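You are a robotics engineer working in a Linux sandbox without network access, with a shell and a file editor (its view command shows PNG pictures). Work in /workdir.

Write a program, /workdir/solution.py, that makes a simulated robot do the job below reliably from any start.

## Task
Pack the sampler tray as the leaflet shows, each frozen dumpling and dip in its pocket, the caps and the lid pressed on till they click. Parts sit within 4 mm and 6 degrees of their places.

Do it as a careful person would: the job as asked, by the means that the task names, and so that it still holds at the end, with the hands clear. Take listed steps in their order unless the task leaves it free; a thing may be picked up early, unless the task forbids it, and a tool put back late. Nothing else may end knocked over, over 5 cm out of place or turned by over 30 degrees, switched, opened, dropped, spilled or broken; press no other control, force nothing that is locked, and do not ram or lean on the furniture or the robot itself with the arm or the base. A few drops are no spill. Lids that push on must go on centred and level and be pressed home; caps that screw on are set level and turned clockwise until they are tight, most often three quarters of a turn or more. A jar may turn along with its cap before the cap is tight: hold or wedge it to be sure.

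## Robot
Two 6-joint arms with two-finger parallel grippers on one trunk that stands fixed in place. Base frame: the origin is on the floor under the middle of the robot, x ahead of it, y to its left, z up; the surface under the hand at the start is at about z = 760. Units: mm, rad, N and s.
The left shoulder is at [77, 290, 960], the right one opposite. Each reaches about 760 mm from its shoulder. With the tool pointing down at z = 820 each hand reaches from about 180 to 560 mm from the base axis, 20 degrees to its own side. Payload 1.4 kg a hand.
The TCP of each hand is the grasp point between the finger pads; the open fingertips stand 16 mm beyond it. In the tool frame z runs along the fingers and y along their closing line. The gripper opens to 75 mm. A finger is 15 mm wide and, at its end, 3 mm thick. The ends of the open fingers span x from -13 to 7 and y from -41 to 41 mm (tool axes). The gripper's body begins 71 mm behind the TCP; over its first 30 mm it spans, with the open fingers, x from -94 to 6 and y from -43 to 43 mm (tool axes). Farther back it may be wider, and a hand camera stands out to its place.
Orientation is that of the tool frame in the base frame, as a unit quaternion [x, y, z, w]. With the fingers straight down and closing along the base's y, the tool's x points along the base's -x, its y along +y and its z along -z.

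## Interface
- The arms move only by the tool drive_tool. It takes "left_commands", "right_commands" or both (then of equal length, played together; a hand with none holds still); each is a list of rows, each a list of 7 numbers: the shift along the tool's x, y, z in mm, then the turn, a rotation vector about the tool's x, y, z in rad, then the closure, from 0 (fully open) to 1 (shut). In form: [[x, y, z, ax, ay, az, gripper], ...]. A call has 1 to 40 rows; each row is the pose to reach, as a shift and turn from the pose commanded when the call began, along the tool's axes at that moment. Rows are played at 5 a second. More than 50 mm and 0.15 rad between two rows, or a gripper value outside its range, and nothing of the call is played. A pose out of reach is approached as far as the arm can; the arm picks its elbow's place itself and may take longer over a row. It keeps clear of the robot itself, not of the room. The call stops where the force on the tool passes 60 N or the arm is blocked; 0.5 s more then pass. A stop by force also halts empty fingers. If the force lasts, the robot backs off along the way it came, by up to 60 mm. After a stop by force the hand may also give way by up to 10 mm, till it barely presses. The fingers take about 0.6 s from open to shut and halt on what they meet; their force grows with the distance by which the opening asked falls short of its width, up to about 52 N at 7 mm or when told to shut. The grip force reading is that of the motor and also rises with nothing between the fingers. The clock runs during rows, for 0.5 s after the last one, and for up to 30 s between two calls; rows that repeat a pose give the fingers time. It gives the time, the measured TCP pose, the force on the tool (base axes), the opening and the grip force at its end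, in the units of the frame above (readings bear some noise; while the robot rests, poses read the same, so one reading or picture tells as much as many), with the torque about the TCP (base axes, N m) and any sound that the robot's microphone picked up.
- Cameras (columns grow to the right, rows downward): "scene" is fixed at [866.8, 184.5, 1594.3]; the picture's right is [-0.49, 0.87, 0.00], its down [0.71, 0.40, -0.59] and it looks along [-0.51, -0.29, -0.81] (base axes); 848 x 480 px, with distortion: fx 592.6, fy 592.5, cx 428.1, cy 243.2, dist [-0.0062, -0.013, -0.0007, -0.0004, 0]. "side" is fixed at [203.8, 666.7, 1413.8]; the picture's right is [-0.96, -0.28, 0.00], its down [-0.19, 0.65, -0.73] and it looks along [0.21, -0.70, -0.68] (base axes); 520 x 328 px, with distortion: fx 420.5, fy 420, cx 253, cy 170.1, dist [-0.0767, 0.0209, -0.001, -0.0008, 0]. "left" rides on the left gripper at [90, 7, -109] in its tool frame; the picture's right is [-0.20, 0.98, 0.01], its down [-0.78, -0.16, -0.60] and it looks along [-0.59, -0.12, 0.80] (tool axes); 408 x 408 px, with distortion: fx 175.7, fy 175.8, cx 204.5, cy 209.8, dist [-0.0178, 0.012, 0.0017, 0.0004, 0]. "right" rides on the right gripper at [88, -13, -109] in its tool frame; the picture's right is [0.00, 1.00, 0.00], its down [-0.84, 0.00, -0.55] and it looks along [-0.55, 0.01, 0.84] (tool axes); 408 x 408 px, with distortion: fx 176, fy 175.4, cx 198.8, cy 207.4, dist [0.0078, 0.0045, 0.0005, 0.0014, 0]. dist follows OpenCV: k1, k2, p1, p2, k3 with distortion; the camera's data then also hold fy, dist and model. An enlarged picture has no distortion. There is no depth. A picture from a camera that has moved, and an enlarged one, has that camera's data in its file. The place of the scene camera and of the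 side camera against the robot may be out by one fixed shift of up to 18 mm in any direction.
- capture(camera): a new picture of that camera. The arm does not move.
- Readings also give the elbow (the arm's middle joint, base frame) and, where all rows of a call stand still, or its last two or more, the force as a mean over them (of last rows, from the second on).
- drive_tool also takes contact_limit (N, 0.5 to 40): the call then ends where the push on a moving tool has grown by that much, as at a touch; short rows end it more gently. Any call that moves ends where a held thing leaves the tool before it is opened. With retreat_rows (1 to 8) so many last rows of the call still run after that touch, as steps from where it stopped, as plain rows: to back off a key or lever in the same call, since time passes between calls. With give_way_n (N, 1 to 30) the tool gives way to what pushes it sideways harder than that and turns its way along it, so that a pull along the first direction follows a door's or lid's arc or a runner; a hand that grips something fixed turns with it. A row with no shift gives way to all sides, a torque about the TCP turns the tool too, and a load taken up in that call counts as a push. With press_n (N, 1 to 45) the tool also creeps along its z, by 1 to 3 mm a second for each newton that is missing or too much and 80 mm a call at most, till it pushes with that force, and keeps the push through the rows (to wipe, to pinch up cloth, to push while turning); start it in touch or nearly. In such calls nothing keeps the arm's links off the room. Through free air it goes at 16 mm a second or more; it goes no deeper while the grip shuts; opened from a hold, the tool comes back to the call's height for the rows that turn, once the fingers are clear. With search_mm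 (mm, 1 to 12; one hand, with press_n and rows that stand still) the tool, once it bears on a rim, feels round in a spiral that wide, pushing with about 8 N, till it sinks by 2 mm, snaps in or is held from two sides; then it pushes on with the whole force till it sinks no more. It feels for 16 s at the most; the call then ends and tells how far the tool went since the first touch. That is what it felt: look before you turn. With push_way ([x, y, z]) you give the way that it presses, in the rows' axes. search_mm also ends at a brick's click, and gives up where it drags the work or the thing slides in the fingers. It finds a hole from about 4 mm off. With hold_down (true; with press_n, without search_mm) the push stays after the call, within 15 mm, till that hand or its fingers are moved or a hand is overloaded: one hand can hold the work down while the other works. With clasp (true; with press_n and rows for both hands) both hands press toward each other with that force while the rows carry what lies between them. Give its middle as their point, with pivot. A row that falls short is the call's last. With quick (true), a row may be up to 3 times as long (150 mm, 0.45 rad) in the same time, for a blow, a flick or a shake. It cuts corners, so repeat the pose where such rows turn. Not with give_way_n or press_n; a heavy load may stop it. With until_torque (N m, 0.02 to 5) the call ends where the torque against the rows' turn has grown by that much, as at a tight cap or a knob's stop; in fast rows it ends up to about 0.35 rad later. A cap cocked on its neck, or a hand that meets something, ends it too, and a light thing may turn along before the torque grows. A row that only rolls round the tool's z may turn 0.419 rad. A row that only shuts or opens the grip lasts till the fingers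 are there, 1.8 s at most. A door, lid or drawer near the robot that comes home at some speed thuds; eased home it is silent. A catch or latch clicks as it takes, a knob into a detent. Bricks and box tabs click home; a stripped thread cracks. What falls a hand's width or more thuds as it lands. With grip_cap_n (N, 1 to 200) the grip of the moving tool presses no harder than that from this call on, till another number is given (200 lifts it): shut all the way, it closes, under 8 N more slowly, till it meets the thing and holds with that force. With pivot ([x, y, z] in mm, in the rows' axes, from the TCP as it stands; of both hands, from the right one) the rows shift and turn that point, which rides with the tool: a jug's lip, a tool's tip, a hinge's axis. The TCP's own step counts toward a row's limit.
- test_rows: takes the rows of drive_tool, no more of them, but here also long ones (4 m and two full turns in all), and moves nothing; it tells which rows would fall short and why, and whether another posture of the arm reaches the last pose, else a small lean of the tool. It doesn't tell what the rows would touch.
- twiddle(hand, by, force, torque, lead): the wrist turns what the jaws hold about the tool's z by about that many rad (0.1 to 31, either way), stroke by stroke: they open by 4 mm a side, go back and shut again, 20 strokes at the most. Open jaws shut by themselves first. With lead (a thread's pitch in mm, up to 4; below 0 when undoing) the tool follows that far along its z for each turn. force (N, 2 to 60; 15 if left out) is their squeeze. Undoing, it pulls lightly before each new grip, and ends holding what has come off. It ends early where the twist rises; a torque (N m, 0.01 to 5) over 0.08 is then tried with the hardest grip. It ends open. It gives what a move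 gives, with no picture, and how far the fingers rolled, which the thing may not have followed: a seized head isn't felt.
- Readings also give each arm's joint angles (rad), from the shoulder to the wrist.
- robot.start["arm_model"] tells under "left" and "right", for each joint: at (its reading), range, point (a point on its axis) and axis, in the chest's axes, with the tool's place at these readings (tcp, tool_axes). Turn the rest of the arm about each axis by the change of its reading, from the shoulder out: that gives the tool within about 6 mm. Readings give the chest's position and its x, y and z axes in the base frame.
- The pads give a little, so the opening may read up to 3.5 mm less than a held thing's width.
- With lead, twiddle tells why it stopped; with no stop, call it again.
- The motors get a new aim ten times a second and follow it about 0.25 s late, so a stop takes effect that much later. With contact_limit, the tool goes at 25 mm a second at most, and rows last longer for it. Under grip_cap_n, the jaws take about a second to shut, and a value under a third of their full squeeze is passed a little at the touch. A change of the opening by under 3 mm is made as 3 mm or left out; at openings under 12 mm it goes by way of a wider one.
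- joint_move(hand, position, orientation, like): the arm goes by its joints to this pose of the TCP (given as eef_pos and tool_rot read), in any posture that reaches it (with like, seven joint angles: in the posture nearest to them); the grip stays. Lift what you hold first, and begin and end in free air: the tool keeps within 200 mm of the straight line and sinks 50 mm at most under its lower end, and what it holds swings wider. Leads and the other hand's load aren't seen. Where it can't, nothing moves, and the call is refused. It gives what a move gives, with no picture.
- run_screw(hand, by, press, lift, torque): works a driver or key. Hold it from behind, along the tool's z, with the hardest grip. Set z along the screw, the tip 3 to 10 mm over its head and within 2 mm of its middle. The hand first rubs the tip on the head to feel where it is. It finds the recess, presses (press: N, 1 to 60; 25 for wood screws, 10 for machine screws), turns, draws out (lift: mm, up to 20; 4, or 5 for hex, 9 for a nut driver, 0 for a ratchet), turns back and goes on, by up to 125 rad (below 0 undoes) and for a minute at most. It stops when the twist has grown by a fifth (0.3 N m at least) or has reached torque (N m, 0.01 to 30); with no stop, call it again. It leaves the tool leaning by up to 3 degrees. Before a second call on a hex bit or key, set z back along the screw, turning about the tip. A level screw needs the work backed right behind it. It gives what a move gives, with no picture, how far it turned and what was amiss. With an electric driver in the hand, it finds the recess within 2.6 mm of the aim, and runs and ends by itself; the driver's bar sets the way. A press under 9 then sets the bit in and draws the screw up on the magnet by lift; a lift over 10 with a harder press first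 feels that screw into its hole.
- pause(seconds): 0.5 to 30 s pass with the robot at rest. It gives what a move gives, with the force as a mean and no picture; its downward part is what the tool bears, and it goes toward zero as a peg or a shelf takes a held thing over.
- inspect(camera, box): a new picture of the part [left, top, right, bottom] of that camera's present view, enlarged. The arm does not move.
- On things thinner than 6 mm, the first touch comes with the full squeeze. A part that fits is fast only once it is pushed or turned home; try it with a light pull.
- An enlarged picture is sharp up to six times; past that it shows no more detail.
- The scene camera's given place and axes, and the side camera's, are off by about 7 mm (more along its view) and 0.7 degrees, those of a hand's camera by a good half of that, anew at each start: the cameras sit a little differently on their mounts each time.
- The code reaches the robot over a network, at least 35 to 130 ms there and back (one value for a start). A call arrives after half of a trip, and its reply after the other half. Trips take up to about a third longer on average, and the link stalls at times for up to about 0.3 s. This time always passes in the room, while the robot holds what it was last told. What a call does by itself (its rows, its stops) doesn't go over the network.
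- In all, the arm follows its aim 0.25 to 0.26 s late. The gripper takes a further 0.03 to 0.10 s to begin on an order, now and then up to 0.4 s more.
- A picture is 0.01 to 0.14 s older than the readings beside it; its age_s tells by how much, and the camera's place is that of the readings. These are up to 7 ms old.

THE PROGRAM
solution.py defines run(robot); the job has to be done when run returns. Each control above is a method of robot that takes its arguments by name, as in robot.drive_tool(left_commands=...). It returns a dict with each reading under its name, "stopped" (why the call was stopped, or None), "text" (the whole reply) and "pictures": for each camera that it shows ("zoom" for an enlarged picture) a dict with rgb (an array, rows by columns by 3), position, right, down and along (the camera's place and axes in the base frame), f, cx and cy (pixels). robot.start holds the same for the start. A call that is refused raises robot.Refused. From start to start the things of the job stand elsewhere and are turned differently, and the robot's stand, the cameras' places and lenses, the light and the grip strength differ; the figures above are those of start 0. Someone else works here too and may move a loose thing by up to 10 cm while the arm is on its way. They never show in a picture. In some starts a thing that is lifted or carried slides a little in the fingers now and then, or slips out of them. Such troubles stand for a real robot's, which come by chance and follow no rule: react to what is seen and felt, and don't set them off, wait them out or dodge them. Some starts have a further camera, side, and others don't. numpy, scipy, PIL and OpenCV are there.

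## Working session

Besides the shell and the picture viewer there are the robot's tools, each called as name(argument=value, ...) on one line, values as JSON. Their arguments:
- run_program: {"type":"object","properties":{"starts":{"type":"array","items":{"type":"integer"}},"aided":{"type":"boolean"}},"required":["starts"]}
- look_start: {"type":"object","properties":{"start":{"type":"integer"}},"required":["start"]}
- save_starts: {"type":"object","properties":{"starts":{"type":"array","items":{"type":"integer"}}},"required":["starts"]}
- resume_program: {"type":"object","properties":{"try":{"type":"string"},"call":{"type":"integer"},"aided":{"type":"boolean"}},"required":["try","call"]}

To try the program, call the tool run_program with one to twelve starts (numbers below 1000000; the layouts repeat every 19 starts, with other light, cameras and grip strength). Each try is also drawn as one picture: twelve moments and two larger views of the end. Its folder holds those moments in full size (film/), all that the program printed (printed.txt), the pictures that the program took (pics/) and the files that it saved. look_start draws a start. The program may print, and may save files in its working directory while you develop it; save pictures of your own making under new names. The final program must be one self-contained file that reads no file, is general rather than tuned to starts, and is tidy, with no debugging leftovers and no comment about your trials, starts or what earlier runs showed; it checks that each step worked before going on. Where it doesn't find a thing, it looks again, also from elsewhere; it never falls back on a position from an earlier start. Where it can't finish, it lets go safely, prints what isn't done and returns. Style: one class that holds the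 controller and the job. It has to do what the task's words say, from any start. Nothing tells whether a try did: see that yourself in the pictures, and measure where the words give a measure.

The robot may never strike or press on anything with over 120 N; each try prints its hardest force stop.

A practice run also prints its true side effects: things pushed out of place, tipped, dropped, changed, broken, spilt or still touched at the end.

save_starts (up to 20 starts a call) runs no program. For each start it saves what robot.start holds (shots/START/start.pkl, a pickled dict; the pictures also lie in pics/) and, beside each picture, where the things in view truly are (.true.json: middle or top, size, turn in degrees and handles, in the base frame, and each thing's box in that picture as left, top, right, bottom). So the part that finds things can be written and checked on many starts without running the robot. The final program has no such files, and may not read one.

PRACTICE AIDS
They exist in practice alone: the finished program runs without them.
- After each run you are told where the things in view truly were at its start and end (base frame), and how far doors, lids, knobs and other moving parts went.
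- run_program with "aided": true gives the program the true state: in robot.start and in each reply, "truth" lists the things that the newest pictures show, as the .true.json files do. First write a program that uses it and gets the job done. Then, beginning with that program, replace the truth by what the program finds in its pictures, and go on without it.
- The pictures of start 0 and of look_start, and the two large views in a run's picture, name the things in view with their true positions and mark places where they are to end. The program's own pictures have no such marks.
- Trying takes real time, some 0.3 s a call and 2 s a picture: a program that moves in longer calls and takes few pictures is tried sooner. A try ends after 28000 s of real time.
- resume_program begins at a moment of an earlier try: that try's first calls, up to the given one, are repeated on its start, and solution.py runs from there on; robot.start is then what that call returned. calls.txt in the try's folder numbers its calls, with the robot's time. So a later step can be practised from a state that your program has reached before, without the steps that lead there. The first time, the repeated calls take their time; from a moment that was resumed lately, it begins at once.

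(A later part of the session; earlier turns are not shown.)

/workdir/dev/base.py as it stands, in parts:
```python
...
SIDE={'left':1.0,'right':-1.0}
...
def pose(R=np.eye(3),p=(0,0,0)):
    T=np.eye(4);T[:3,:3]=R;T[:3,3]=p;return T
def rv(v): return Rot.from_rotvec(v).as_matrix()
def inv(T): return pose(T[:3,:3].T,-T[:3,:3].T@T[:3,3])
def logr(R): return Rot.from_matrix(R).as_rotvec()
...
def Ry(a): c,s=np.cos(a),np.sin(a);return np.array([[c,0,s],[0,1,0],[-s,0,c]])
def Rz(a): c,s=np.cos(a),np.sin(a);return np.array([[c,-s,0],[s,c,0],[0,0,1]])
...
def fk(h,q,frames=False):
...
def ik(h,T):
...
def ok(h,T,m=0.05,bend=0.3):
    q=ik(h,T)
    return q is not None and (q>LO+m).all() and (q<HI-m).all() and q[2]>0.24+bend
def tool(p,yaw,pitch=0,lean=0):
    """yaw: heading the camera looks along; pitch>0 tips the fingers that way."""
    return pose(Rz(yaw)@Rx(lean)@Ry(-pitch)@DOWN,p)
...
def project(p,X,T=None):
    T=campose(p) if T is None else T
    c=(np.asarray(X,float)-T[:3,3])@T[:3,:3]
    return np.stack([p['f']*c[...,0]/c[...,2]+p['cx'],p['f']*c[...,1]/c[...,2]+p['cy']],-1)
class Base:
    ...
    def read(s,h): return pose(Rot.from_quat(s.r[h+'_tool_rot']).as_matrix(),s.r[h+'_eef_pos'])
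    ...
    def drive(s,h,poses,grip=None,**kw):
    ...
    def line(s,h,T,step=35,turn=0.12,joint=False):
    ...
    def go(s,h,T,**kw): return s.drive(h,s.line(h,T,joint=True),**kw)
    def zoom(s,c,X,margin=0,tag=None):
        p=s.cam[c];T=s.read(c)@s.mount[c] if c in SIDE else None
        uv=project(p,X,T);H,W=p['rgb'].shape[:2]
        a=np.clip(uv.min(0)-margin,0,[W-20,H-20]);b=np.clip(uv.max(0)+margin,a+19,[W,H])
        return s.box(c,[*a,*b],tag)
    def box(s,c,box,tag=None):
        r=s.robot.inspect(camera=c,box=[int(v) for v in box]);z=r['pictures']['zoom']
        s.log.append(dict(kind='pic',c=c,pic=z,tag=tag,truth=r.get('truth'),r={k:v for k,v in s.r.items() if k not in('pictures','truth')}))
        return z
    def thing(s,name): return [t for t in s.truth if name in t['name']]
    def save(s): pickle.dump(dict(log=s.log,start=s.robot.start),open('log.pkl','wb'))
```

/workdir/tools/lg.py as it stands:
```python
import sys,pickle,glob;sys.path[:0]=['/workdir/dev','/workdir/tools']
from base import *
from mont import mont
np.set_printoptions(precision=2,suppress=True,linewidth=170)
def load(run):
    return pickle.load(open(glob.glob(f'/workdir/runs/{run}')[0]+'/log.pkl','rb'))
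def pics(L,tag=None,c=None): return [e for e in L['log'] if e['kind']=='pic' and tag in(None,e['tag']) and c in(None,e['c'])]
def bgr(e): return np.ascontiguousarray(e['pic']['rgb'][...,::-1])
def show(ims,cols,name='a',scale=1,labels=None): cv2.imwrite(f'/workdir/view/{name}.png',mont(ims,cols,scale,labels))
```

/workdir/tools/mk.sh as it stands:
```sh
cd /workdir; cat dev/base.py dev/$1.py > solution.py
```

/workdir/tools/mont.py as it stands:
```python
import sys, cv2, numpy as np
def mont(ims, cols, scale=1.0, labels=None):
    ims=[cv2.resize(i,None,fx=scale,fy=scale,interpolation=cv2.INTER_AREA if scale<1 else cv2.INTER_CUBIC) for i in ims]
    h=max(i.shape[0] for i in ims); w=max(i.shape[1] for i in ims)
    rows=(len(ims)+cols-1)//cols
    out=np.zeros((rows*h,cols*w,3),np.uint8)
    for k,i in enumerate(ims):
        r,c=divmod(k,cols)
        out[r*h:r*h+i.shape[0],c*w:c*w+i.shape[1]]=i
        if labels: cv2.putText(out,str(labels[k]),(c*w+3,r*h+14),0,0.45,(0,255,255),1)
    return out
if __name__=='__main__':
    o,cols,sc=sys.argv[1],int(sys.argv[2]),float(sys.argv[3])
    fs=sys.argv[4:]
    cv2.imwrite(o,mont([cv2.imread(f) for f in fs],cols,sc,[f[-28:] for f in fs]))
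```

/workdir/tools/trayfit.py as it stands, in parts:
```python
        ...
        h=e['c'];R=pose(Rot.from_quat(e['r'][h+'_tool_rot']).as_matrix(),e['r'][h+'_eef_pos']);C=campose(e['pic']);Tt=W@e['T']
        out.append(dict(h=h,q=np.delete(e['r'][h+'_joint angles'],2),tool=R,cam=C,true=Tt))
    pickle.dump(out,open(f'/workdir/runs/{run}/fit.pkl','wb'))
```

```bash
cd /workdir && cat > tools/kinfit.py <<'E'
from lg import *
from scipy.optimize import least_squares
def grav(h,q):
    T,F=fk(h,q,True)
    ms=[(1,[0,0,132],1.4),(2,[130,0,50],1.0),(3,[0,0,-50],.45),(4,[0,0,-10],.4),(5,[0,0,-80],.6)]
    ax=[F[0][:3,2],F[1][:3,1],F[2][:3,1],F[3][:3,1],F[4][:3,0]*SIDE[h],F[5][:3,2]*SIDE[h]]
    return np.array([sum(m*9.81e-3*np.cross((F[l]@[*c,1])[:3]-F[j][:3,3],[0,0,-1])@ax[j] for l,c,m in ms if l>=j) for j in range(6)])
for run in sys.argv[1:]:
  D=pickle.load(open(f'/workdir/runs/{run}/fit.pkl','rb'));L=load(run)
  for h in SIDE:
    E=[e for e in D if e['h']==h]
    for e in E:
        e['qq']=ik(h,e['tool']);e['tau']=grav(h,e['qq']);e['m']=inv(e['tool'])@e['cam']
        m=[m for m in L['log'] if m['kind']=='move' and m['h']==h and np.allclose(m['r'][h+'_eef_pos'],e['tool'][:3,3])][0];e['lag']=ik(h,m['cmd'])-e['qq']
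    for use in ('m','mo','mog','mogb','mogl'):
      def res(x,prior=True):
        o=[]
        for e in E:
            q=e['qq']+x[6:12]*('o' in use)+x[12:18]*e['tau']*('g' in use)+x[18:24]*(np.tanh(e['lag']/.002)*('b' in use)+(e['qq']-[.5,.3,1.7,.9,1.57,0])*('l' in use))
            T=pose(rv(x[27:30]),x[24:27])@fk(h,q)@pose(rv(x[:3]),x[3:6]);U=e['true']@inv(e['m'])
            o.append(np.r_[T[:3,3]-U[:3,3],np.degrees(logr(T[:3,:3]@U[:3,:3].T))])
        o=np.array(o)
        return np.r_[(o/[.7,.7,.7,.2,.2,.2]).ravel(),x/np.r_[[.05]*3,[4]*3,[.02]*6,[.003,.003,.003,.02,.02,.003],[.01]*6,[.5]*3,1e-5,1e-5,1e-5]] if prior else o
      x=least_squares(res,np.zeros(30),loss='soft_l1',x_scale=np.r_[[.01]*3,[1]*3,[.01]*18,[1]*3,[1e-5]*3]).x
      print(run,h,use,np.sqrt((res(x,False)**2).mean(0)),'\n    m',np.degrees(x[:3]),x[3:6],'o',np.degrees(x[6:12]),'g',np.degrees(x[13:17]),'b',np.degrees(x[18:24]))
E
python3 tools/kinfit.py 003_start0 003_start17
```

```text
003_start0 left m [0.7  0.91 0.79 1.18 1.03 0.23] 
    m [-1.68 -0.29 -0.12] [ 3.02 -1.46 -3.05] o [ 0.  0. -0. -0. -0.  0.] g [-0. -0. -0.  0.] b [ 0.  0. -0.  0. -0.  0.]
003_start0 left mo [0.7  0.69 0.91 0.12 0.13 0.1 ] 
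    m [-0.23  0.02 -0.67] [ 2.24 -1.46 -2.26] o [ 0.69 -0.09  0.17 -0.95  1.95  0.19] g [ 0. -0.  0.  0.] b [ 0.  0. -0. -0.  0. -0.]
003_start0 left mog [0.66 0.69 0.72 0.12 0.1  0.1 ] 
    m [-0.19 -0.03 -0.77] [ 2.77 -1.67 -0.82] o [ 0.81 -0.97 -0.16 -0.83  2.01  0.22] g [0.06 0.08 0.56 0.46] b [-0. -0.  0. -0. -0. -0.]
003_start0 left mogb [0.36 0.5  0.7  0.1  0.1  0.07] 
    m [-0.21 -0.1  -0.81] [ 3.17 -1.69 -1.43] o [ 0.87 -0.76 -0.26 -0.8   2.03  0.23] g [0.05 0.08 0.49 0.23] b [-0.17 -0.    0.   -0.01 -0.12 -0.09]
003_start0 left mogl [0.66 0.67 0.71 0.12 0.1  0.09] 
    m [-0.19 -0.04 -0.75] [ 2.89 -1.68 -1.24] o [ 0.84 -0.7  -0.2  -0.83  2.    0.22] g [0.04 0.08 0.38 0.28] b [-0.14  0.09 -0.09 -0.18 -0.16 -0.06]
003_start0 right m [1.23 1.91 0.99 0.72 0.84 0.15] 
    m [ 0.97  0.54 -1.38] [-2.65  0.7   9.29] o [-0. -0. -0. -0.  0. -0.] g [-0. -0. -0.  0.] b [ 0.  0.  0.  0.  0. -0.]
003_start0 right mo [0.9  0.88 0.77 0.2  0.21 0.12] 
    m [ 0.54 -0.56 -1.18] [-2.85  0.51  6.6 ] o [ 0.03  0.15  0.22  1.14  0.53 -0.14] g [ 0. -0. -0. -0.] b [ 0. -0. -0. -0.  0. -0.]
003_start0 right mog [0.44 0.9  0.78 0.2  0.11 0.13] 
    m [ 0.51 -0.44 -1.19] [-2.45  0.44  7.77] o [ 0.01  0.21 -0.41  1.11  0.57 -0.15] g [-0.    0.06  0.65 -1.15] b [-0. -0.  0. -0.  0.  0.]
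003_start0 right mogb [0.41 0.81 0.79 0.18 0.1  0.1 ] 
    m [ 0.54 -0.46 -1.22] [-2.46  0.27  8.01] o [-0.05  0.31 -0.73  1.23  0.55 -0.16] g [ 0.    0.09  0.52 -1.18] b [-0.12 -0.05 -0.01 -0.05 -0.03 -0.02]
003_start0 right mogl [0.37 0.74 0.74 0.2  0.15 0.13] 
    m [ 0.54 -0.4  -1.23] [-2.04  0.43  6.25] o [-0.06  0.61 -0.5   0.84  0.53 -0.15] g [-0.01  0.06  0.52 -0.52] b [-0.62 -0.2  -0.13 -0.04  0.25 -0.19]
003_start17 left m [1.64 2.63 2.49 1.2  1.53 0.34] 
    m [-0.04 -1.99  3.16] [0.66 3.92 0.24] o [ 0. -0. -0. -0.  0. -0.] g [-0.  0. -0.  0.] b [-0.  0. -0.  0.  0. -0.]
003_start17 left mo [1.13 2.47 1.81 0.24 0.28 0.19] 
    m [-0.43 -0.16  2.75] [-0.82  3.06  2.34] o [-0.2  -0.08  0.96 -2.74 -1.45 -0.52] g [-0.  0. -0. -0.] b [ 0.  0. -0. -0. -0. -0.]
003_start17 left mog [1.15 2.46 1.53 0.24 0.26 0.19] 
    m [-0.41 -0.1   2.67] [-0.16  2.81  3.13] o [-0.12 -1.15  0.24 -2.7  -1.42 -0.5 ] g [ 0.09  0.17  0.22 -0.25] b [-0. -0.  0.  0. -0.  0.]
003_start17 left mogb [1.07 2.31 1.43 0.24 0.25 0.13] 
    m [-0.39 -0.11  2.64] [0.11 2.76 3.15] o [-0.14 -0.94 -0.4  -2.57 -1.41 -0.49] g [ 0.09  0.24  0.16 -0.17] b [-0.14  0.08  0.07  0.03 -0.01 -0.08]
003_start17 left mogl [1.13 2.45 1.51 0.24 0.27 0.19] 
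    m [-0.42 -0.11  2.66] [-0.16  2.85  3.34] o [-0.11 -1.13  0.05 -2.53 -1.43 -0.5 ] g [ 0.08  0.2  -0.05 -0.11] b [ 0.02  0.14  0.04 -0.22  0.05  0.03]
003_start17 right m [2.24 1.62 1.28 0.85 2.61 0.73] 
    m [ 3.63  2.07 -0.8 ] [ 2.19 -2.78  0.32] o [-0. -0.  0.  0.  0.  0.] g [0. 0. 0. 0.] b [-0.  0. -0.  0. -0.  0.]
003_start17 right mo [0.69 0.78 0.56 0.14 0.2  0.13] 
    m [ 0.32 -0.06  0.52] [ 3.6  -1.07  0.67] o [ 1.22 -0.06 -0.29  1.84  3.97  0.02] g [ 0.  0.  0. -0.] b [-0.  0. -0. -0. -0.  0.]
003_start17 right mog [0.45 0.64 0.59 0.15 0.12 0.13] 
    m [ 0.25 -0.06  0.48] [ 3.3  -1.37  1.21] o [ 1.15  0.62 -0.74  1.74  4.04 -0.01] g [-0.06  0.01  0.97 -0.88] b [ 0. -0. -0. -0. -0. -0.]
003_start17 right mogb [0.54 0.56 0.42 0.13 0.09 0.1 ] 
    m [ 0.2  -0.13  0.49] [ 3.25 -1.42  0.48] o [ 1.16  0.61 -0.56  1.6   4.1  -0.01] g [-0.04 -0.03  1.2  -0.78] b [-0.1   0.01  0.09  0.04 -0.03 -0.02]
003_start17 right mogl [0.36 0.53 0.59 0.14 0.12 0.11] 
    m [ 0.21 -0.15  0.4 ] [ 3.59 -1.63  0.12] o [ 1.12  0.86 -1.27  1.65  4.07 -0.03] g [-0.02  0.03  0.95 -0.2 ] b [-0.78 -0.26  0.31  0.35  0.11 -0.1 ]
```

```bash
cd /workdir
cat > dev/exp2.py <<'E'
def run(robot):
    b=Base(robot);f=open('out.txt','w');h='right'
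    def rep(tag,G=None):
        T=b.cmd[h] if G is None else G;E=b.read(h)
        print(tag,b.r['time_s'],np.round(E[:3,3]-T[:3,3],1),np.round(np.degrees(ik(h,E)-q0),2),np.round(np.degrees(ik(h,b.cmd[h])-ik(h,E)),2),b.r[h+'_wrist_force'],file=f)
    T=tool((430,-150,900),1.57);q0=ik(h,T)
    b.go(h,T);rep('go')
    for i in range(3): b.drive(h,[T]);rep('hold1')
    b.drive(h,[T]*15);rep('hold15')
    b.r=robot.pause(seconds=5);rep('pause')
    for ax in range(3):
        for d in (1,2,3,4,6,8,6,4,3,2,1,0):
            U=T.copy();U[ax,3]-=d;b.drive(h,[U]);rep('ax%d %d'%(ax,d))
    for d in (.3,.6,.9,1.2,1.5,2,3,2.5,2,1.5,1,.5,0,-.5):
        b.drive(h,[fk(h,q0+np.radians(d))]);rep('all %.1f'%d)
    rng=np.random.default_rng(0)
    for k in range(3):
        G=T.copy();G[:3,3]+=rng.normal(0,15,3);b.go(h,G);rep('go',G)
        for i in range(4):
            b.drive(h,[fk(h,ik(h,b.cmd[h])+ik(h,G)-ik(h,b.read(h)))]);rep(' fix',G)
    b.save()
E
sh tools/mk.sh exp2
```

```text
(no output)
```

run_program(starts=[0], aided=true)

```text
start 0: the program ran to its end; ended at 66 s after 71 calls; force stops 0; side effects: none; picture: runs/004_start0/film.png
truly, at the start (base frame, mm): black sampler tray middle [424.0, -68.0, 766.0], turned -91.0 degrees; frozen white dumpling middle [309.0, 284.0, 779.0], turned -177.0 degrees; frozen white dumpling middle [381.0, 213.0, 779.0], turned 171.0 degrees; frozen white dumpling middle [326.0, 187.0, 779.0], turned -72.0 degrees; frozen green dumpling middle [460.0, 202.0, 779.0], turned 166.0 degrees; frozen green dumpling middle [366.0, 151.0, 779.0], turned 94.0 degrees; frozen green dumpling middle [320.0, 122.0, 779.0], turned 70.0 degrees; frozen purple dumpling middle [434.0, 308.0, 779.0], turned -1.0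 degrees; frozen purple dumpling middle [381.0, 266.0, 779.0], turned 149.0 degrees; frozen purple dumpling middle [447.0, 140.0, 779.0], turned 145.0 degrees; red dip pot middle [247.0, 62.0, 774.0], turned -147.0 degrees; yellow dip pot middle [307.0, -27.0, 774.0], turned -32.0 degrees; white pot cap middle [246.0, -51.0, 765.0], turned -85.0 degrees; white pot cap middle [251.0, -149.0, 765.0], turned -86.0 degrees; clear sampler lid middle [375.0, -466.0, 791.0], turned -90.0 degrees; frozen dumpling tray middle [381.0, 213.0, 766.0], turned -90.0 degrees
truly, at the end (base frame, mm): black sampler tray middle [424.0, -68.0, 766.0], turned -91.0 degrees; frozen white dumpling middle [309.0, 284.0, 779.0], turned -177.0 degrees; frozen white dumpling middle [381.0, 213.0, 779.0], turned 171.0 degrees; frozen white dumpling middle [326.0, 187.0, 779.0], turned -72.0 degrees; frozen green dumpling middle [460.0, 202.0, 779.0], turned 166.0 degrees; frozen green dumpling middle [366.0, 151.0, 779.0], turned 94.0 degrees; frozen green dumpling middle [320.0, 122.0, 779.0], turned 70.0 degrees; frozen purple dumpling middle [434.0, 308.0, 779.0], turned -1.0 degrees; frozen purple dumpling middle [381.0, 266.0, 779.0], turned 149.0 degrees; frozen purple dumpling middle [447.0, 140.0, 779.0], turned 145.0 degrees; red dip pot middle [247.0, 62.0, 774.0], turned -147.0 degrees; yellow dip pot middle [307.0, -27.0, 774.0], turned -32.0 degrees; white pot cap middle [246.0, -51.0, 765.0], turned -85.0 degrees; white pot cap middle [251.0, -149.0, 765.0], turned -86.0 degrees; clear sampler lid middle [375.0, -466.0, 791.0], turned -90.0 degrees; dumpling middle [640.0, -163.0, 772.0]
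```

```bash
cd /workdir && cat runs/004_start0/out.txt | tr -s ' '
```

```text
go 3.4 [-5.4 -2.2 2.9] [ 0.13 -0.88 0.8 0.62 0.17 0.41] [-0.13 0.88 -0.8 -0.62 -0.17 -0.41] [-2.6, -1.1, -0.1]
hold1 4.1 [-5.2 -2.2 2.4] [ 0.13 -0.71 0.66 0.7 0.2 0.41] [-0.13 0.71 -0.66 -0.7 -0.2 -0.41] [-1.9, -0.2, -1.1]
hold1 4.9 [-5.2 -2.2 2.4] [ 0.13 -0.71 0.66 0.7 0.2 0.41] [-0.13 0.71 -0.66 -0.7 -0.2 -0.41] [-2.0, -1.0, -0.2]
hold1 5.7 [-5.2 -2.2 2.4] [ 0.13 -0.71 0.66 0.7 0.2 0.41] [-0.13 0.71 -0.66 -0.7 -0.2 -0.41] [-2.1, -0.8, 0.1]
hold15 9.3 [-5.2 -2.2 2.4] [ 0.13 -0.71 0.66 0.7 0.2 0.41] [-0.13 0.71 -0.66 -0.7 -0.2 -0.41] [-2.2, -0.7, 0.3]
pause 14.8 [-5.2 -2.2 2.4] [ 0.13 -0.71 0.66 0.7 0.2 0.41] [-0.13 0.71 -0.66 -0.7 -0.2 -0.41] [-2.1, -0.7, -0.3]
ax0 1 15.6 [-4.4 -1.9 2.5] [ 0.18 -0.72 0.66 0.72 0.2 0.46] [-0.12 0.51 -0.33 -0.84 -0.2 -0.4 ] [-0.9, -0.7, -0.5]
ax0 2 16.4 [-3.1 -1.9 2.4] [ 0.15 -0.77 0.74 0.57 0.17 0.43] [-0.02 0.35 -0.07 -0.82 -0.17 -0.3 ] [0.5, -0.2, 0.1]
ax0 3 17.2 [-1.9 -1.2 2.5] [ 0.26 -0.82 0.8 0.42 0.24 0.38] [-0.07 0.19 0.2 -0.8 -0.24 -0.19] [-0.9, 0.0, -0.3]
ax0 4 17.9 [-0.7 -0.7 2.5] [ 0.31 -0.72 0.64 0.48 0.24 0.43] [-0.05 -0.12 0.68 -0.97 -0.24 -0.17] [1.6, 0.9, 0.1]
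ax0 6 18.7 [-0.7 -1.3 -0.8] [ 0.35 -0.83 1.59 -0.1 0.2 0.47] [ 0.04 -0.42 0.39 -0.63 -0.2 -0.08] [1.3, 0.5, 0.4]
ax0 8 19.5 [ 0.1 -1.8 -2.5] [ 0.35 -0.81 1.97 -0.25 0.16 0.47] [ 0.17 -0.85 0.66 -0.72 -0.16 0.05] [2.0, 1.2, 0.4]
ax0 6 20.3 [-2. -2.1 -2.7] [ 0.33 -0.75 1.93 -0.17 0.19 0.45] [ 0.06 -0.5 0.05 -0.57 -0.19 -0.06] [-0.6, -0.1, -0.7]
ax0 4 21.1 [-3.4 -2.7 -2.2] [ 0.22 -0.71 1.76 -0.03 0.19 0.34] [ 0.04 -0.13 -0.43 -0.46 -0.19 -0.08] [-1.8, -0.5, -0.3]
ax0 3 21.9 [-2.4 -1.5 -0.5] [ 0.26 -0.84 1.53 -0.28 0.24 0.37] [-0.06 0.21 -0.53 -0.09 -0.24 -0.18] [-1.8, -0.5, 0.3]
ax0 2 22.6 [-2.3 -1.2 0.4] [ 0.19 -0.81 1.24 -0.24 0.18 0.47] [-0.06 0.39 -0.57 -0. -0.18 -0.34] [-1.9, -1.3, -0.6]
ax0 1 23.4 [-3. -1.7 0.5] [ 0.11 -0.81 1.21 -0.22 0.18 0.38] [-0.04 0.6 -0.88 0.09 -0.18 -0.32] [-1.8, -1.0, -0.6]
ax0 0 24.2 [-2. -0.1 2.2] [ 0.22 -0.67 0.59 -0.13 0.3 0.5 ] [-0.22 0.67 -0.59 0.13 -0.3 -0.5 ] [-1.3, -1.6, -0.3]
ax1 1 25.0 [-1.8 0.4 2.2] [ 0.15 -0.68 0.61 -0.14 0.3 0.42] [-0.27 0.57 -0.43 0.07 -0.3 -0.55] [-1.6, -0.4, -1.1]
ax1 2 25.8 [-1.1 0.5 2.1] [-0.01 -0.63 0.55 -0.13 0.29 0.27] [-0.23 0.41 -0.2 0. -0.29 -0.51] [-1.3, 0.2, 0.7]
ax1 3 26.5 [-0.8 0.9 2.3] [-0.1 -0.64 0.52 -0.09 0.29 0.18] [-0.26 0.31 0. -0.1 -0.29 -0.54] [-0.2, 0.9, -0.2]
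ax1 4 27.3 [-0.4 1.1 2.2] [-0.22 -0.64 0.55 -0.12 0.29 0.05] [-0.26 0.21 0.15 -0.14 -0.29 -0.54] [-0.5, 0.0, 0.0]
ax1 6 28.1 [0.4 1.7 2.3] [-0.44 -0.66 0.55 -0.1 0.29 -0.32] [-0.3 0.01 0.49 -0.28 -0.29 -0.41] [0.5, 0.7, -0.1]
ax1 8 28.9 [1.2 1.9 2.2] [-0.71 -0.68 0.6 -0.14 0.29 -0.59] [-0.27 -0.18 0.77 -0.37 -0.29 -0.39] [-0.6, 0.6, 0.9]
ax1 6 29.6 [0.5 0.5 1.7] [-0.64 -0.71 0.76 -0.22 0.18 -0.52] [-0.1 0.06 0.28 -0.16 -0.18 -0.21] [-0.6, -0.4, 0.1]
ax1 4 30.4 [ 0.5 -1. 1.7] [-0.57 -0.67 0.69 -0.2 0.18 -0.54] [ 0.08 0.23 0. -0.06 -0.18 0.05] [-0.6, 0.2, 0.8]
ax1 3 31.2 [-0.1 -1.3 1.8] [-0.44 -0.74 0.78 -0.22 0.18 -0.49] [ 0.08 0.41 -0.25 0.02 -0.18 0.12] [-1.5, -0.6, -0.8]
ax1 2 32.0 [-0.1 -1.9 1.8] [-0.39 -0.7 0.71 -0.19 0.18 -0.44] [ 0.15 0.48 -0.36 0.06 -0.18 0.2 ] [-2.7, -1.5, -0.2]
ax1 1 32.8 [-0.3 -3. 1.9] [-0.39 -0.75 0.77 -0.2 0.18 -0.44] [ 0.27 0.64 -0.6 0.13 -0.18 0.32] [-2.2, -1.7, -0.5]
ax1 0 33.5 [-0.6 -2.7 1.9] [-0.22 -0.67 0.65 -0.15 0.18 -0.26] [ 0.22 0.67 -0.65 0.15 -0.18 0.26] [-1.8, -1.0, -1.1]
ax2 1 34.3 [-0.5 -2.6 2.4] [-0.21 -0.62 0.68 -0.24 0.18 -0.26] [ 0.21 0.66 -0.51 0.03 -0.18 0.26] [-1.4, -0.6, -0.1]
ax2 2 35.1 [-0.3 -2.5 3.7] [-0.21 -0.58 0.55 -0.15 0.18 -0.26] [ 0.21 0.66 -0.21 -0.27 -0.18 0.26] [-1.2, -1.1, -0.4]
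ax2 3 35.9 [-0.8 -1.7 4. ] [-0.06 -0.49 0.58 -0.16 0.22 -0.27] [ 0.06 0.6 -0.07 -0.47 -0.22 0.27] [-0.5, -1.2, -0.5]
ax2 4 36.7 [-0.4 -1.5 5. ] [-0.07 -0.49 0.57 -0.26 0.18 -0.28] [ 0.07 0.65 0.11 -0.57 -0.18 0.28] [0.1, -0.9, 0.4]
ax2 6 37.4 [ 0.6 -1.3 6.5] [-0.13 -0.33 0.41 -0.37 0.15 -0.18] [ 0.13 0.56 0.6 -0.87 -0.15 0.18] [-0.2, -0.6, -0.2]
ax2 8 38.2 [ 1.3 -0.5 7.6] [-0.04 -0.46 0.81 -1.04 0.27 -0.08] [ 0.04 0.77 0.53 -0.62 -0.27 0.08] [0.7, 0.4, 0.0]
ax2 6 39.0 [ 1.2 -1. 5.8] [-0.12 -0.4 0.67 -0.81 0.19 -0.17] [ 0.12 0.63 0.34 -0.43 -0.19 0.17] [-0.6, -0.7, 0.6]
ax2 4 39.8 [ 0.9 -0.8 3.8] [-0.08 -0.44 0.73 -0.83 0.19 -0.12] [ 0.08 0.59 -0.05 0. -0.19 0.12] [-0.2, 0.5, -1.0]
ax2 3 40.5 [ 0.8 -0.9 2.9] [-0.13 -0.44 0.7 -0.76 0.08 -0.17] [ 0.13 0.55 -0.19 0.14 -0.08 0.17] [-0.9, -0.8, -0.2]
ax2 2 41.3 [ 0.6 -0.9 1.9] [-0.06 -0.4 0.67 -0.7 0.23 -0.1 ] [ 0.06 0.48 -0.33 0.28 -0.23 0.1 ] [-2.2, -1.8, -0.7]
ax2 1 42.1 [ 0.6 -0.9 1. ] [-0.11 -0.49 0.75 -0.77 0.08 -0.16] [ 0.11 0.52 -0.58 0.56 -0.08 0.16] [-1.0, -0.6, -0.7]
ax2 0 42.9 [ 0.3 -1.1 0.4] [-0.09 -0.37 0.49 -0.41 0.15 -0.14] [ 0.09 0.37 -0.49 0.41 -0.15 0.14] [-1.4, -0.9, -0.7]
all 0.3 43.7 [2.2 0.4 3.3] [ 0.17 -0.47 0.65 -0.36 0.18 -0.2 ] [ 0.13 0.77 -0.35 0.66 0.12 0.5 ] [0.6, -1.0, 0.0]
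all 0.6 44.5 [3.9 2. 5.3] [ 0.5 -0.25 0.54 -0.17 0.4 0.61] [ 0.1 0.85 0.06 0.77 0.2 -0.01] [0.1, -1.3, -0.4]
all 0.9 45.2 [3.5 2.2 5. ] [0.76 0.12 0.75 0.3 0.47 0.72] [0.14 0.78 0.15 0.6 0.43 0.18] [-1.1, -1.4, 0.4]
all 1.2 46.0 [4.5 2.3 6.1] [0.87 0.4 0.73 0.77 0.44 0.83] [0.33 0.8 0.47 0.43 0.76 0.37] [-0.7, 0.1, 0.9]
all 1.5 46.8 [3.3 2.9 5.8] [1.43 0.39 1.6 0.7 1.01 1.25] [ 0.07 1.11 -0.1 0.8 0.49 0.25] [0.8, 0.2, 1.0]
all 2.0 47.5 [3.8 2.8 5.5] [1.83 1.28 1.52 1.7 1.37 1.6 ] [0.17 0.72 0.48 0.3 0.63 0.4 ] [0.5, 0.5, 1.5]
all 3.0 48.4 [4.7 3.3 4.7] [2.84 2.44 2.35 2.64 2.42 2.54] [0.16 0.56 0.65 0.36 0.58 0.46] [1.7, 0.2, 1.7]
all 2.5 49.2 [0.1 1.3 0.7] [2.58 2.3 2.55 2.37 2.28 2.27] [-0.08 0.2 -0.05 0.13 0.22 0.23] [1.3, 0.2, -0.4]
all 2.0 50.1 [-3.9 -0.8 -3. ] [2.2 2.32 2.4 2.34 2.03 2.12] [-0.2 -0.32 -0.4 -0.34 -0.03 -0.12] [0.4, 0.2, -0.7]
all 1.5 50.9 [-5.8 -1.8 -6.9] [1.92 2.3 2.24 1.78 2.1 1.99] [-0.42 -0.8 -0.74 -0.28 -0.6 -0.49] [0.3, 0.6, -1.0]
all 1.0 51.7 [-3.4 -0.7 -5.7] [1.35 1.97 1.06 1.43 1.51 1.44] [-0.35 -0.97 -0.06 -0.43 -0.51 -0.44] [1.8, 1.5, 0.2]
all 0.5 52.5 [-5.8 -2.6 -7. ] [0.81 1.33 1.14 1.01 1.15 0.96] [-0.31 -0.83 -0.64 -0.51 -0.65 -0.46] [-0.4, 0.3, -1.8]
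all 0.0 53.2 [-4.9 -2.7 -7.2] [0.16 0.7 0.78 0.17 0.5 0.61] [-0.16 -0.7 -0.78 -0.17 -0.5 -0.61] [0.0, 0.6, -0.6]
all -0.5 54.0 [-5.7 -2.4 -7.8] [-0.18 0.41 0.08 0.05 0.17 -0.06] [-0.32 -0.91 -0.58 -0.55 -0.67 -0.44] [0.5, 1.1, -1.4]
go 54.8 [-1.8 -0.6 -5.3] [-0.28 0.42 -1.57 1.95 0.13 -0.16] [-0.08 -0.55 -0.43 0.18 -0.13 -0.2 ] [-2.1, -0.6, -1.4]
 fix 55.6 [-1. -0.3 -4.7] [-0.27 0.35 -1.61 1.81 0.17 -0.16] [-0.17 -1.02 -0.82 0.5 -0.3 -0.41] [1.2, 0.3, -0.7]
 fix 56.3 [1.7 0.5 2.6] [-0.4 -0.32 -2.33 2.18 -0.03 -0.77] [-0.13 -0.83 -0.5 0.45 -0.27 0.01] [0.7, 0.8, -0.7]
 fix 57.1 [1.6 0.3 2.6] [-0.44 -0.31 -2.34 2.18 -0.03 -0.48] [-0.05 -0.65 -0.15 0.4 -0.24 0.13] [1.8, 1.4, 0.3]
 fix 57.9 [0.6 1.5 2.4] [-0.26 -0.24 -2.41 2.32 -0.1 -0.3 ] [-0.15 -0.54 0.26 0.2 -0.14 0.07] [-0.7, -0.3, -0.4]
go 58.7 [-2.3 1.4 -1.6] [-0.77 -0.26 -0.39 1.38 -0. -0.73] [-0.31 -0.46 0.3 -0.56 0. -0.35] [1.7, 1.4, 0.5]
 fix 59.5 [ 0.5 -1.4 -2.1] [-1.31 -0.39 -0.13 0.77 -0.04 -1.03] [-0.09 -0.8 0.34 -0.51 0.04 -0.4 ] [2.6, 1.8, 0.1]
 fix 60.2 [ 0.2 -1.1 -2.2] [-1.25 -0.44 -0.02 0.71 -0.04 -1.13] [ 0.08 -1.09 0.26 -0.41 0.08 -0.35] [2.1, 0.5, 0.1]
 fix 61.0 [0.2 0.3 0.8] [-1.06 -0.8 -0.17 0.86 -0.04 -1.19] [ 0.06 -1.01 0.34 -0.45 0.11 -0.24] [0.1, -0.2, -0.4]
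 fix 61.8 [0.7 0. 0.7] [-1.11 -0.85 -0.06 0.66 0.04 -1.15] [ 0.08 -0.89 0.31 -0.29 0.08 -0.17] [2.4, 0.6, -0.4]
go 62.6 [-0.8 -0.5 4.1] [ 0.47 5.21 -7.05 1.23 0.05 0.26] [-0.02 1.06 -0.82 0.37 -0.05 0.19] [-3.5, -1.7, -1.3]
 fix 63.4 [ 1.2 0.7 -0.9] [ 0.39 6.63 -8.29 1.58 -0.14 0.67] [ 0.05 0.71 -0.4 0.39 0.09 -0.03] [-2.9, -0.7, -0.8]
 fix 64.2 [ 0.8 0.3 -0.5] [ 0.4 6.69 -8.46 1.91 -0.08 0.52] [ 0.1 0.29 0.18 0.08 0.17 -0.09] [0.3, 0.3, -0.6]
 fix 65.0 [ 0.8 0.2 -0.5] [ 0.39 6.68 -8.44 1.9 -0.08 0.51] [ 0.16 -0.12 0.75 -0.22 0.24 -0.14] [-0.1, 0.0, 0.7]
 fix 65.7 [-0.3 0.2 -1.2] [ 0.58 6.57 -8.03 1.76 0.21 0.37] [ 0.03 -0.42 0.91 -0.38 0.03 -0.06] [1.5, 1.7, 0.0]
```

```bash
cd /workdir && cat > dev/exp3.py <<'E'
import time
def run(robot):
    b=Base(robot);f=open('out.txt','w');rng=np.random.default_rng(0)
    F=np.radians([.25,.78,.65,.52,.52,.42])
    for h in SIDE:
        T=tool((430,150*SIDE[h],880),-1.57*SIDE[h]);b.go(h,T)
        def play(G,n):
            q=ik(h,b.read(h));g=ik(h,G);s=np.tanh((g-q)/np.radians(.1))*F
            b.drive(h,[fk(h,q+(g-q)*k/n+s) for k in range(1,n+1)])
        def dith(G,n,rep,a0,a1):
            g=ik(h,G);q=ik(h,b.read(h));s=np.sign(g-q)
            R=[fk(h,q+(g-q)*k/3) for k in (1,2,3)]
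            for k,a in enumerate(np.linspace(a0,a1,n)): R+=[fk(h,g+s*F*a*(-1)**k)]*rep
            b.drive(h,R+[G])
        def pulse(G,n,rep,a0,a1):
            g=ik(h,G);q=ik(h,b.read(h));s=np.sign(g-q)
            R=[fk(h,q+(g-q)*k/3) for k in (1,2,3)]
            for k,a in enumerate(np.linspace(a0,a1,n)): R+=[fk(h,g+F*np.array([1,1,1,1,1,1])*a*(-1)**k)]*rep
            b.drive(h,R+[G])
        M={'play3':lambda G:play(G,3),'play10':lambda G:play(G,10),'play3x2':lambda G:(play(G,3),play(G,2)),'play3x4':lambda G:[play(G,2) for i in range(4)],
           'd1':lambda G:dith(G,14,1,1.8,.6),'d1s':lambda G:dith(G,10,1,1.2,.5),'d2':lambda G:dith(G,10,2,1.4,.5),'same1':lambda G:pulse(G,14,1,1.8,.6),'same2':lambda G:pulse(G,10,2,1.4,.5)}
        for name,m in M.items():
            E=[];t=time.time();t0=b.r['time_s']
            for k in range(10):
                G=T@pose(rv(rng.normal(0,.02,3)),rng.normal(0,6,3));m(G)
                E.append(np.r_[b.read(h)[:3,3]-G[:3,3],np.degrees(ik(h,b.read(h))-ik(h,G))])
            print(h,name,np.round(np.sqrt(np.mean(np.square(E),0)),2),'mean',np.round(np.mean(E,0)[3:],2),round(time.time()-t,1),round(b.r['time_s']-t0),file=f)
        b.go(h,tool((250,480*SIDE[h],1000),0.6*SIDE[h]))
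    b.save()
E
sh tools/mk.sh exp3
```

```text
(no output)
```

run_program(starts=[15], aided=true)

```text
start 15: the program ran to its end; ended at 663 s after 264 calls; force stops 0; side effects: none; picture: runs/005_start15/film.png
truly, at the start (base frame, mm): black sampler tray middle [592.0, -115.0, 763.0], turned -77.0 degrees; frozen white dumpling middle [442.0, 201.0, 776.0], turned 129.0 degrees; frozen white dumpling middle [566.0, 201.0, 776.0], turned 68.0 degrees; frozen white dumpling middle [514.0, 180.0, 776.0], turned -70.0 degrees; frozen green dumpling middle [585.0, 107.0, 776.0], turned -164.0 degrees; frozen green dumpling middle [467.0, 105.0, 776.0], turned -62.0 degrees; frozen green dumpling middle [510.0, 105.0, 776.0], turned -107.0 degrees; frozen purple dumpling middle [552.0, 259.0, 776.0], turned 51.0 degrees; frozen purple dumpling middle [428.0, 148.0, 776.0], turned 32.0 degrees; frozen purple dumpling middle [477.0, 243.0, 776.0], turned 6.0 degrees; red dip pot middle [437.0, -56.0, 771.0], turned 100.0 degrees; yellow dip pot middle [466.0, -175.0, 771.0], turned 130.0 degrees; white pot cap middle [496.0, -395.0, 762.0], turned 139.0 degrees; white pot cap middle [430.0, -233.0, 762.0], turned 177.0 degrees; clear sampler lid middle [668.0, -359.0, 788.0], turned -157.0 degrees; frozen dumpling tray middle [508.0, 169.0, 763.0], turned -74.0 degrees
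truly, at the end (base frame, mm): black sampler tray middle [592.0, -115.0, 763.0], turned -77.0 degrees; frozen white dumpling middle [442.0, 201.0, 776.0], turned 129.0 degrees; frozen white dumpling middle [566.0, 201.0, 776.0], turned 68.0 degrees; frozen white dumpling middle [514.0, 180.0, 776.0], turned -70.0 degrees; frozen green dumpling middle [585.0, 107.0, 776.0], turned -164.0 degrees; frozen green dumpling middle [467.0, 105.0, 776.0], turned -62.0 degrees; frozen green dumpling middle [510.0, 105.0, 776.0], turned -107.0 degrees; frozen purple dumpling middle [552.0, 259.0, 776.0], turned 51.0 degrees; frozen purple dumpling middle [428.0, 148.0, 776.0], turned 32.0 degrees; frozen purple dumpling middle [477.0, 243.0, 776.0], turned 6.0 degrees; red dip pot middle [437.0, -56.0, 771.0], turned 100.0 degrees; yellow dip pot middle [466.0, -175.0, 771.0], turned 130.0 degrees; white pot cap middle [496.0, -395.0, 762.0], turned 139.0 degrees; white pot cap middle [430.0, -233.0, 762.0], turned 177.0 degrees; clear sampler lid middle [668.0, -359.0, 788.0], turned -157.0 degrees
```

```bash
cd /workdir; cat runs/005_start15/out.txt | tr -s ' '
```

```text
left play3 [1.44 0.69 1.82 0.1 0.27 0.49 0.44 0.11 0.11] mean [ 0.03 0. 0.36 -0.2 -0.05 0. ] 9.4 12
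left play10 [1.66 0.75 1.73 0.12 0.22 0.35 0.29 0.2 0.16] mean [ 0.11 0.01 0.25 -0.07 0.09 0.08] 20.0 26
left play3x2 [1.15 1.06 1.36 0.13 0.09 0.31 0.2 0.11 0.16] mean [-0.02 0.05 0.06 0.01 -0.05 -0.12] 17.3 22
left play3x4 [0.68 0.93 1.19 0.11 0.14 0.17 0.11 0.09 0.14] mean [-0.02 0.08 0.09 -0.04 0.04 0.05] 31.5 39
left d1 [0.98 0.8 1.42 0.1 0.14 0.28 0.18 0.13 0.14] mean [-0.01 0.07 0.22 -0.05 -0.04 -0.09] 30.3 42
left d1s [0.75 0.95 2.26 0.14 0.27 0.2 0.16 0.11 0.14] mean [ 0.01 0.12 0.14 -0.08 0.02 -0.04] 24.0 34
left d2 [1.03 0.67 1.4 0.07 0.12 0.28 0.2 0.08 0.13] mean [ 0.02 0.03 0.18 -0.02 -0.01 -0.1 ] 41.0 54
left same1 [1.32 0.7 1.73 0.11 0.16 0.25 0.18 0.1 0.17] mean [ 0.04 0.11 0.07 0.02 -0.07 -0.04] 35.7 42
left same2 [0.83 0.93 1.7 0.12 0.19 0.38 0.24 0.15 0.07] mean [ 0.08 0.08 0.12 -0.14 0.12 -0.02] 45.1 54
right play3 [0.86 0.86 1.17 0.11 0.15 0.26 0.16 0.11 0.16] mean [-0.04 0.01 0.18 -0.08 -0.03 -0.08] 10.2 12
right play10 [1.5 0.73 1.55 0.09 0.17 0.34 0.16 0.17 0.14] mean [-0.03 0.12 0.03 0.05 -0.02 0. ] 21.1 26
right play3x2 [1.41 0.69 0.98 0.15 0.1 0.2 0.1 0.2 0.16] mean [ 0.02 -0.02 0.07 -0.04 -0.03 -0.05] 17.9 22
right play3x4 [0.9 0.67 1.22 0.09 0.15 0.27 0.27 0.09 0.07] mean [ 0.04 0.11 0.01 0.02 0.05 -0.01] 31.8 39
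right d1 [0.54 0.42 1.25 0.06 0.17 0.2 0.2 0.11 0.08] mean [ 0.02 0.12 0.07 -0.09 0.05 -0.01] 33.1 42
right d1s [0.76 0.58 2.04 0.11 0.24 0.23 0.26 0.12 0.13] mean [-0.03 0.03 0.17 -0.21 0.06 -0.05] 26.8 34
right d2 [0.65 0.6 1.48 0.06 0.18 0.19 0.23 0.11 0.11] mean [ 0.01 0.11 0.09 -0.12 -0.02 -0.06] 43.3 54
right same1 [1.03 0.87 1.29 0.12 0.21 0.2 0.19 0.09 0.16] mean [ 0.06 0.12 -0.01 -0.1 -0.01 -0.13] 36.6 42
right same2 [0.69 0.5 1.41 0.07 0.15 0.21 0.2 0.06 0.06] mean [ 0.01 0.12 -0.02 -0.06 0.01 -0.02] 43.2 54
```

```bash
cd /workdir
python3 - <<'E'
import sys,json;sys.path.insert(0,'tools')
from lg import *
from scipy.optimize import least_squares
for run in('003_start0','003_start17','005_start15'):
  L=load(run)
  for h in SIDE:
    A=[];B=[]
    for m in L['log']:
        if m['kind']!='move' or m['h']!=h: continue
        r=m['r'];q=np.delete(r[h+'_joint angles'],2);T,F=fk(h,q,True);s=SIDE[h]
        ax=[-s*F[0][:3,2],F[1][:3,1],F[2][:3,1],F[3][:3,1],F[4][:3,0]*s,F[5][:3,2]*s]
        A.append(ik(h,m['cmd'])-q);B.append([ax[j]@(np.cross((T[:3,3]-F[j][:3,3])/1000,r[h+'_wrist_force'])+r[h+'_ft_torque']) for j in range(6)])
    A=np.array(A);B=np.array(B)
    c=np.array([np.polyfit(A[:,j],B[:,j],1) for j in range(6)]);print(run,h,c[:,0],c[:,1],(B-A*c[:,0]).std(0))
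p=json.load(open('runs/002_start6/pics/001_zoom.json'))
uv=np.array([[268,383],[698,15],[890,327],[567,713]])/1.5
def X(x):
    R=Rz(x[2])@Ry(x[3]);return np.array([[0,x[4]/2,x[5]],[0,-x[4]/2,x[5]],[0,-x[4]/2,0],[0,x[4]/2,0]])@R.T+[x[0],x[1],753]
r=least_squares(lambda x:(project(p,X(x))-uv).ravel(),[600,0,0,.4,400,300]);print(r.x,np.degrees(r.x[2:4]),r.fun)
T=pose(Rz(r.x[2])@Ry(r.x[3]),[*r.x[:2],753])
u,v=np.meshgrid(np.arange(220,-220,-.4),np.arange(340,-20,-.4))
m=project(p,np.stack([0*u,u,v],-1)@T[:3,:3].T+T[:3,3]).astype(np.float32)
im=cv2.remap(cv2.imread('runs/002_start6/pics/001_zoom.png'),m[...,0],m[...,1],cv2.INTER_CUBIC)
for x in range(0,1100,50): cv2.line(im,(x,0),(x,12),(0,0,255));cv2.putText(im,str(int(220-x*.4)),(x-10,25),0,.35,(0,0,255))
for y in range(0,900,50): cv2.line(im,(0,y),(12,y),(0,0,255));cv2.putText(im,str(int(340-y*.4)),(14,y+4),0,.35,(0,0,255))
cv2.imwrite('view/a.png',im)
E
```

```text
003_start0 left [ -3.43   8.62 -44.87  21.83  -1.08  -2.65] [-0.04  0.04 -0.04  0.06  0.01  0.01] [0.12 0.29 0.48 0.55 0.07 0.07]
003_start0 right [-21.33  14.79 -49.63  25.88   2.61  -1.97] [ 0.01  0.02 -0.09  0.02 -0.   -0.02] [0.17 0.26 0.44 0.4  0.1  0.04]
003_start17 left [ -5.11  18.75 -60.6    7.08   2.63  -5.42] [-0.01  0.1   0.04  0.14 -0.02  0.02] [0.22 0.27 0.45 0.61 0.07 0.09]
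003_start17 right [ -9.26  10.6  -46.29  23.09  -0.11  -4.16] [ 0.04  0.05 -0.    0.08 -0.    0.01] [0.18 0.18 0.34 0.35 0.1  0.06]
005_start15 left [-23.21   8.21 -42.96  20.34  -0.33   0.69] [-0.01  0.09 -0.14 -0.03 -0.01  0.  ] [0.21 0.27 0.4  0.36 0.09 0.07]
005_start15 right [ -8.32   7.76 -47.56  12.14  -1.58  -2.51] [-0.    0.1  -0.05 -0.04 -0.01  0.  ] [0.21 0.29 0.44 0.39 0.09 0.07]
[637.51  30.8   -0.21   0.52 397.92 283.69] [-12.31  29.92] [ 0.33 -0.18 -0.29  0.05  0.24 -0.16 -0.31  0.29]
```

View /workdir/view/a.png

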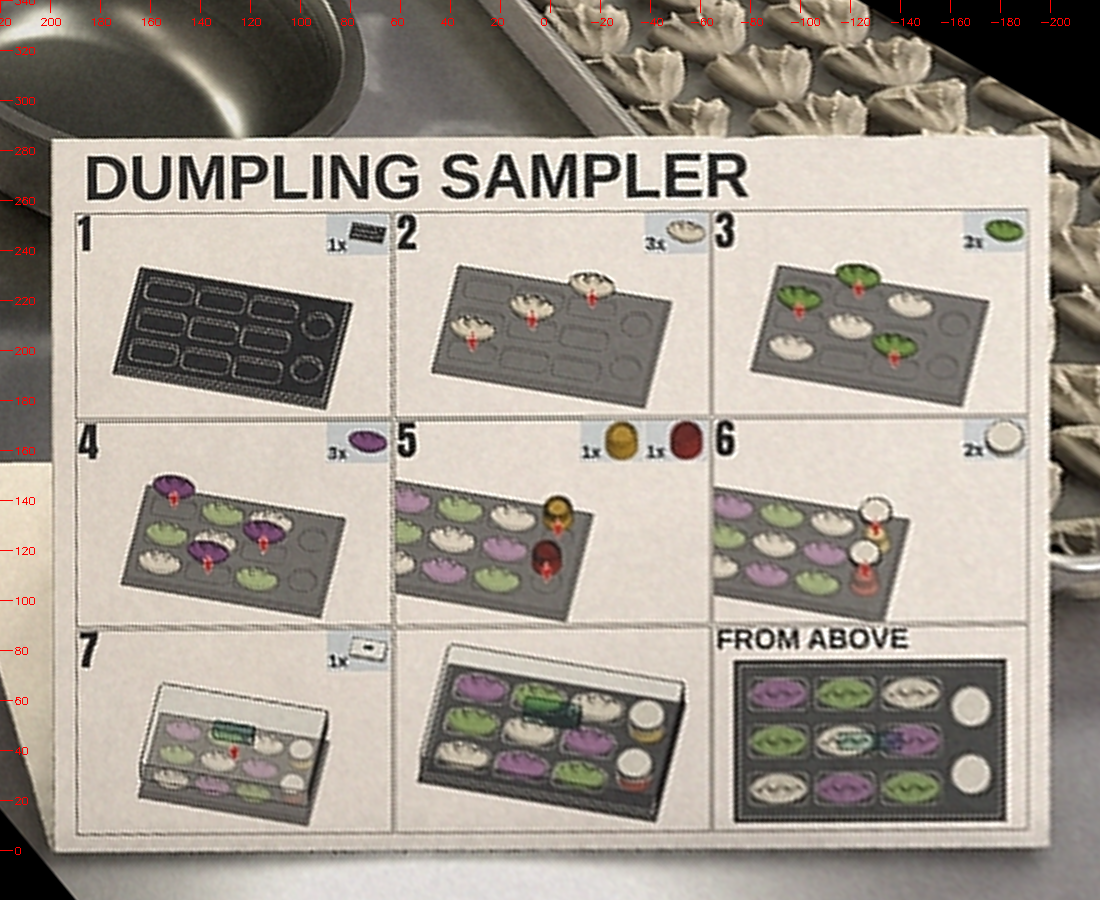

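```bash
cd /workdir && cp view/a.png leaflet_rect.png
cat > dev/exp4.py <<'E'
def run(robot):
    b=Base(robot);rng=np.random.default_rng(int(robot.start['left_eef_pos'][0]*10))
    tr=b.thing('black')[0];c=np.array(tr['centre']);R=Rz(np.radians(tr['yaw']))
    C=np.array([c+R@np.array([i*125,j*75,0]) for i in np.linspace(-1,1,7) for j in np.linspace(-1,1,5)])
    D=np.array([t['centre'] for t in b.thing('frozen') if 'tray' not in t['name']]);dc=D.mean(0)
    park={h:tool((230,450*SIDE[h],1000),0.1*SIDE[h],.25) for h in SIDE}
    def go(h,T,g=None): b.drive(h,b.line(h,T,joint=True)+[T],g)
    try:
        for h in SIDE: go(h,park[h])
        for y0,y1 in((-720,-200),(-400,150),(-50,520)):
            b.zoom('scene',np.array([[x,y,770] for x in(230,680) for y in(y0,y1)]),0,'wide')
        b.zoom('scene',C,10,'tray')
        for h in SIDE:
            for T in(park[h],tool((320,130*SIDE[h],1010),0,.25)):
                go(h,T)
                b.box(h,[0,10,235,245],'wide');b.box(h,[173,10,408,245],'wide')
            b.box(h,[110,150,300,340],'tips')
            go(h,tool((400,130*SIDE[h],1000),-.2*SIDE[h],.85));b.box(h,[54,0,354,300],'leaf')
            b.box(h,[110,150,300,340],'tips')
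            if h=='left':
                go(h,tool((min(dc[0]-20,450),dc[1],960),0,.15));b.zoom(h,D,25,'group')
            n=0
            for it in range(20000):
                a=rng.uniform(-.4,1.1) if h=='left' else rng.uniform(-.9,.6)
                p=c+(dc-c)*a-[rng.uniform(0,200),0,0];p[2]=rng.uniform(860,940)
                if abs(a)<.4: p[2]-=25
                d=c-p;yaw=np.arctan2(d[1]-30*SIDE[h],d[0]+20)+rng.uniform(-.8,.8)
                T=tool(p,yaw,rng.uniform(-.1,.5),rng.uniform(-.3,.3))
                if p[0]<260 or not ok(h,T,0.1): continue
                uv=project(b.cam[h],C,T@b.mount[h]);v=(uv.min(1)>0)&(uv[:,0]<408)&(uv[:,1]<240)
                if v.mean()<.85: continue
                n+=1
                go(h,T,.6 if n>8 else 0);b.zoom(h,C,15,'tray')
                if n>8: b.box(h,[140,160,270,290],'tips')
                if n==10: break
            go(h,tool((320,130*SIDE[h],1010),0,.25),0);go(h,park[h])
    finally: b.save()
E
sh tools/mk.sh exp4
```

```text
(no output)
```

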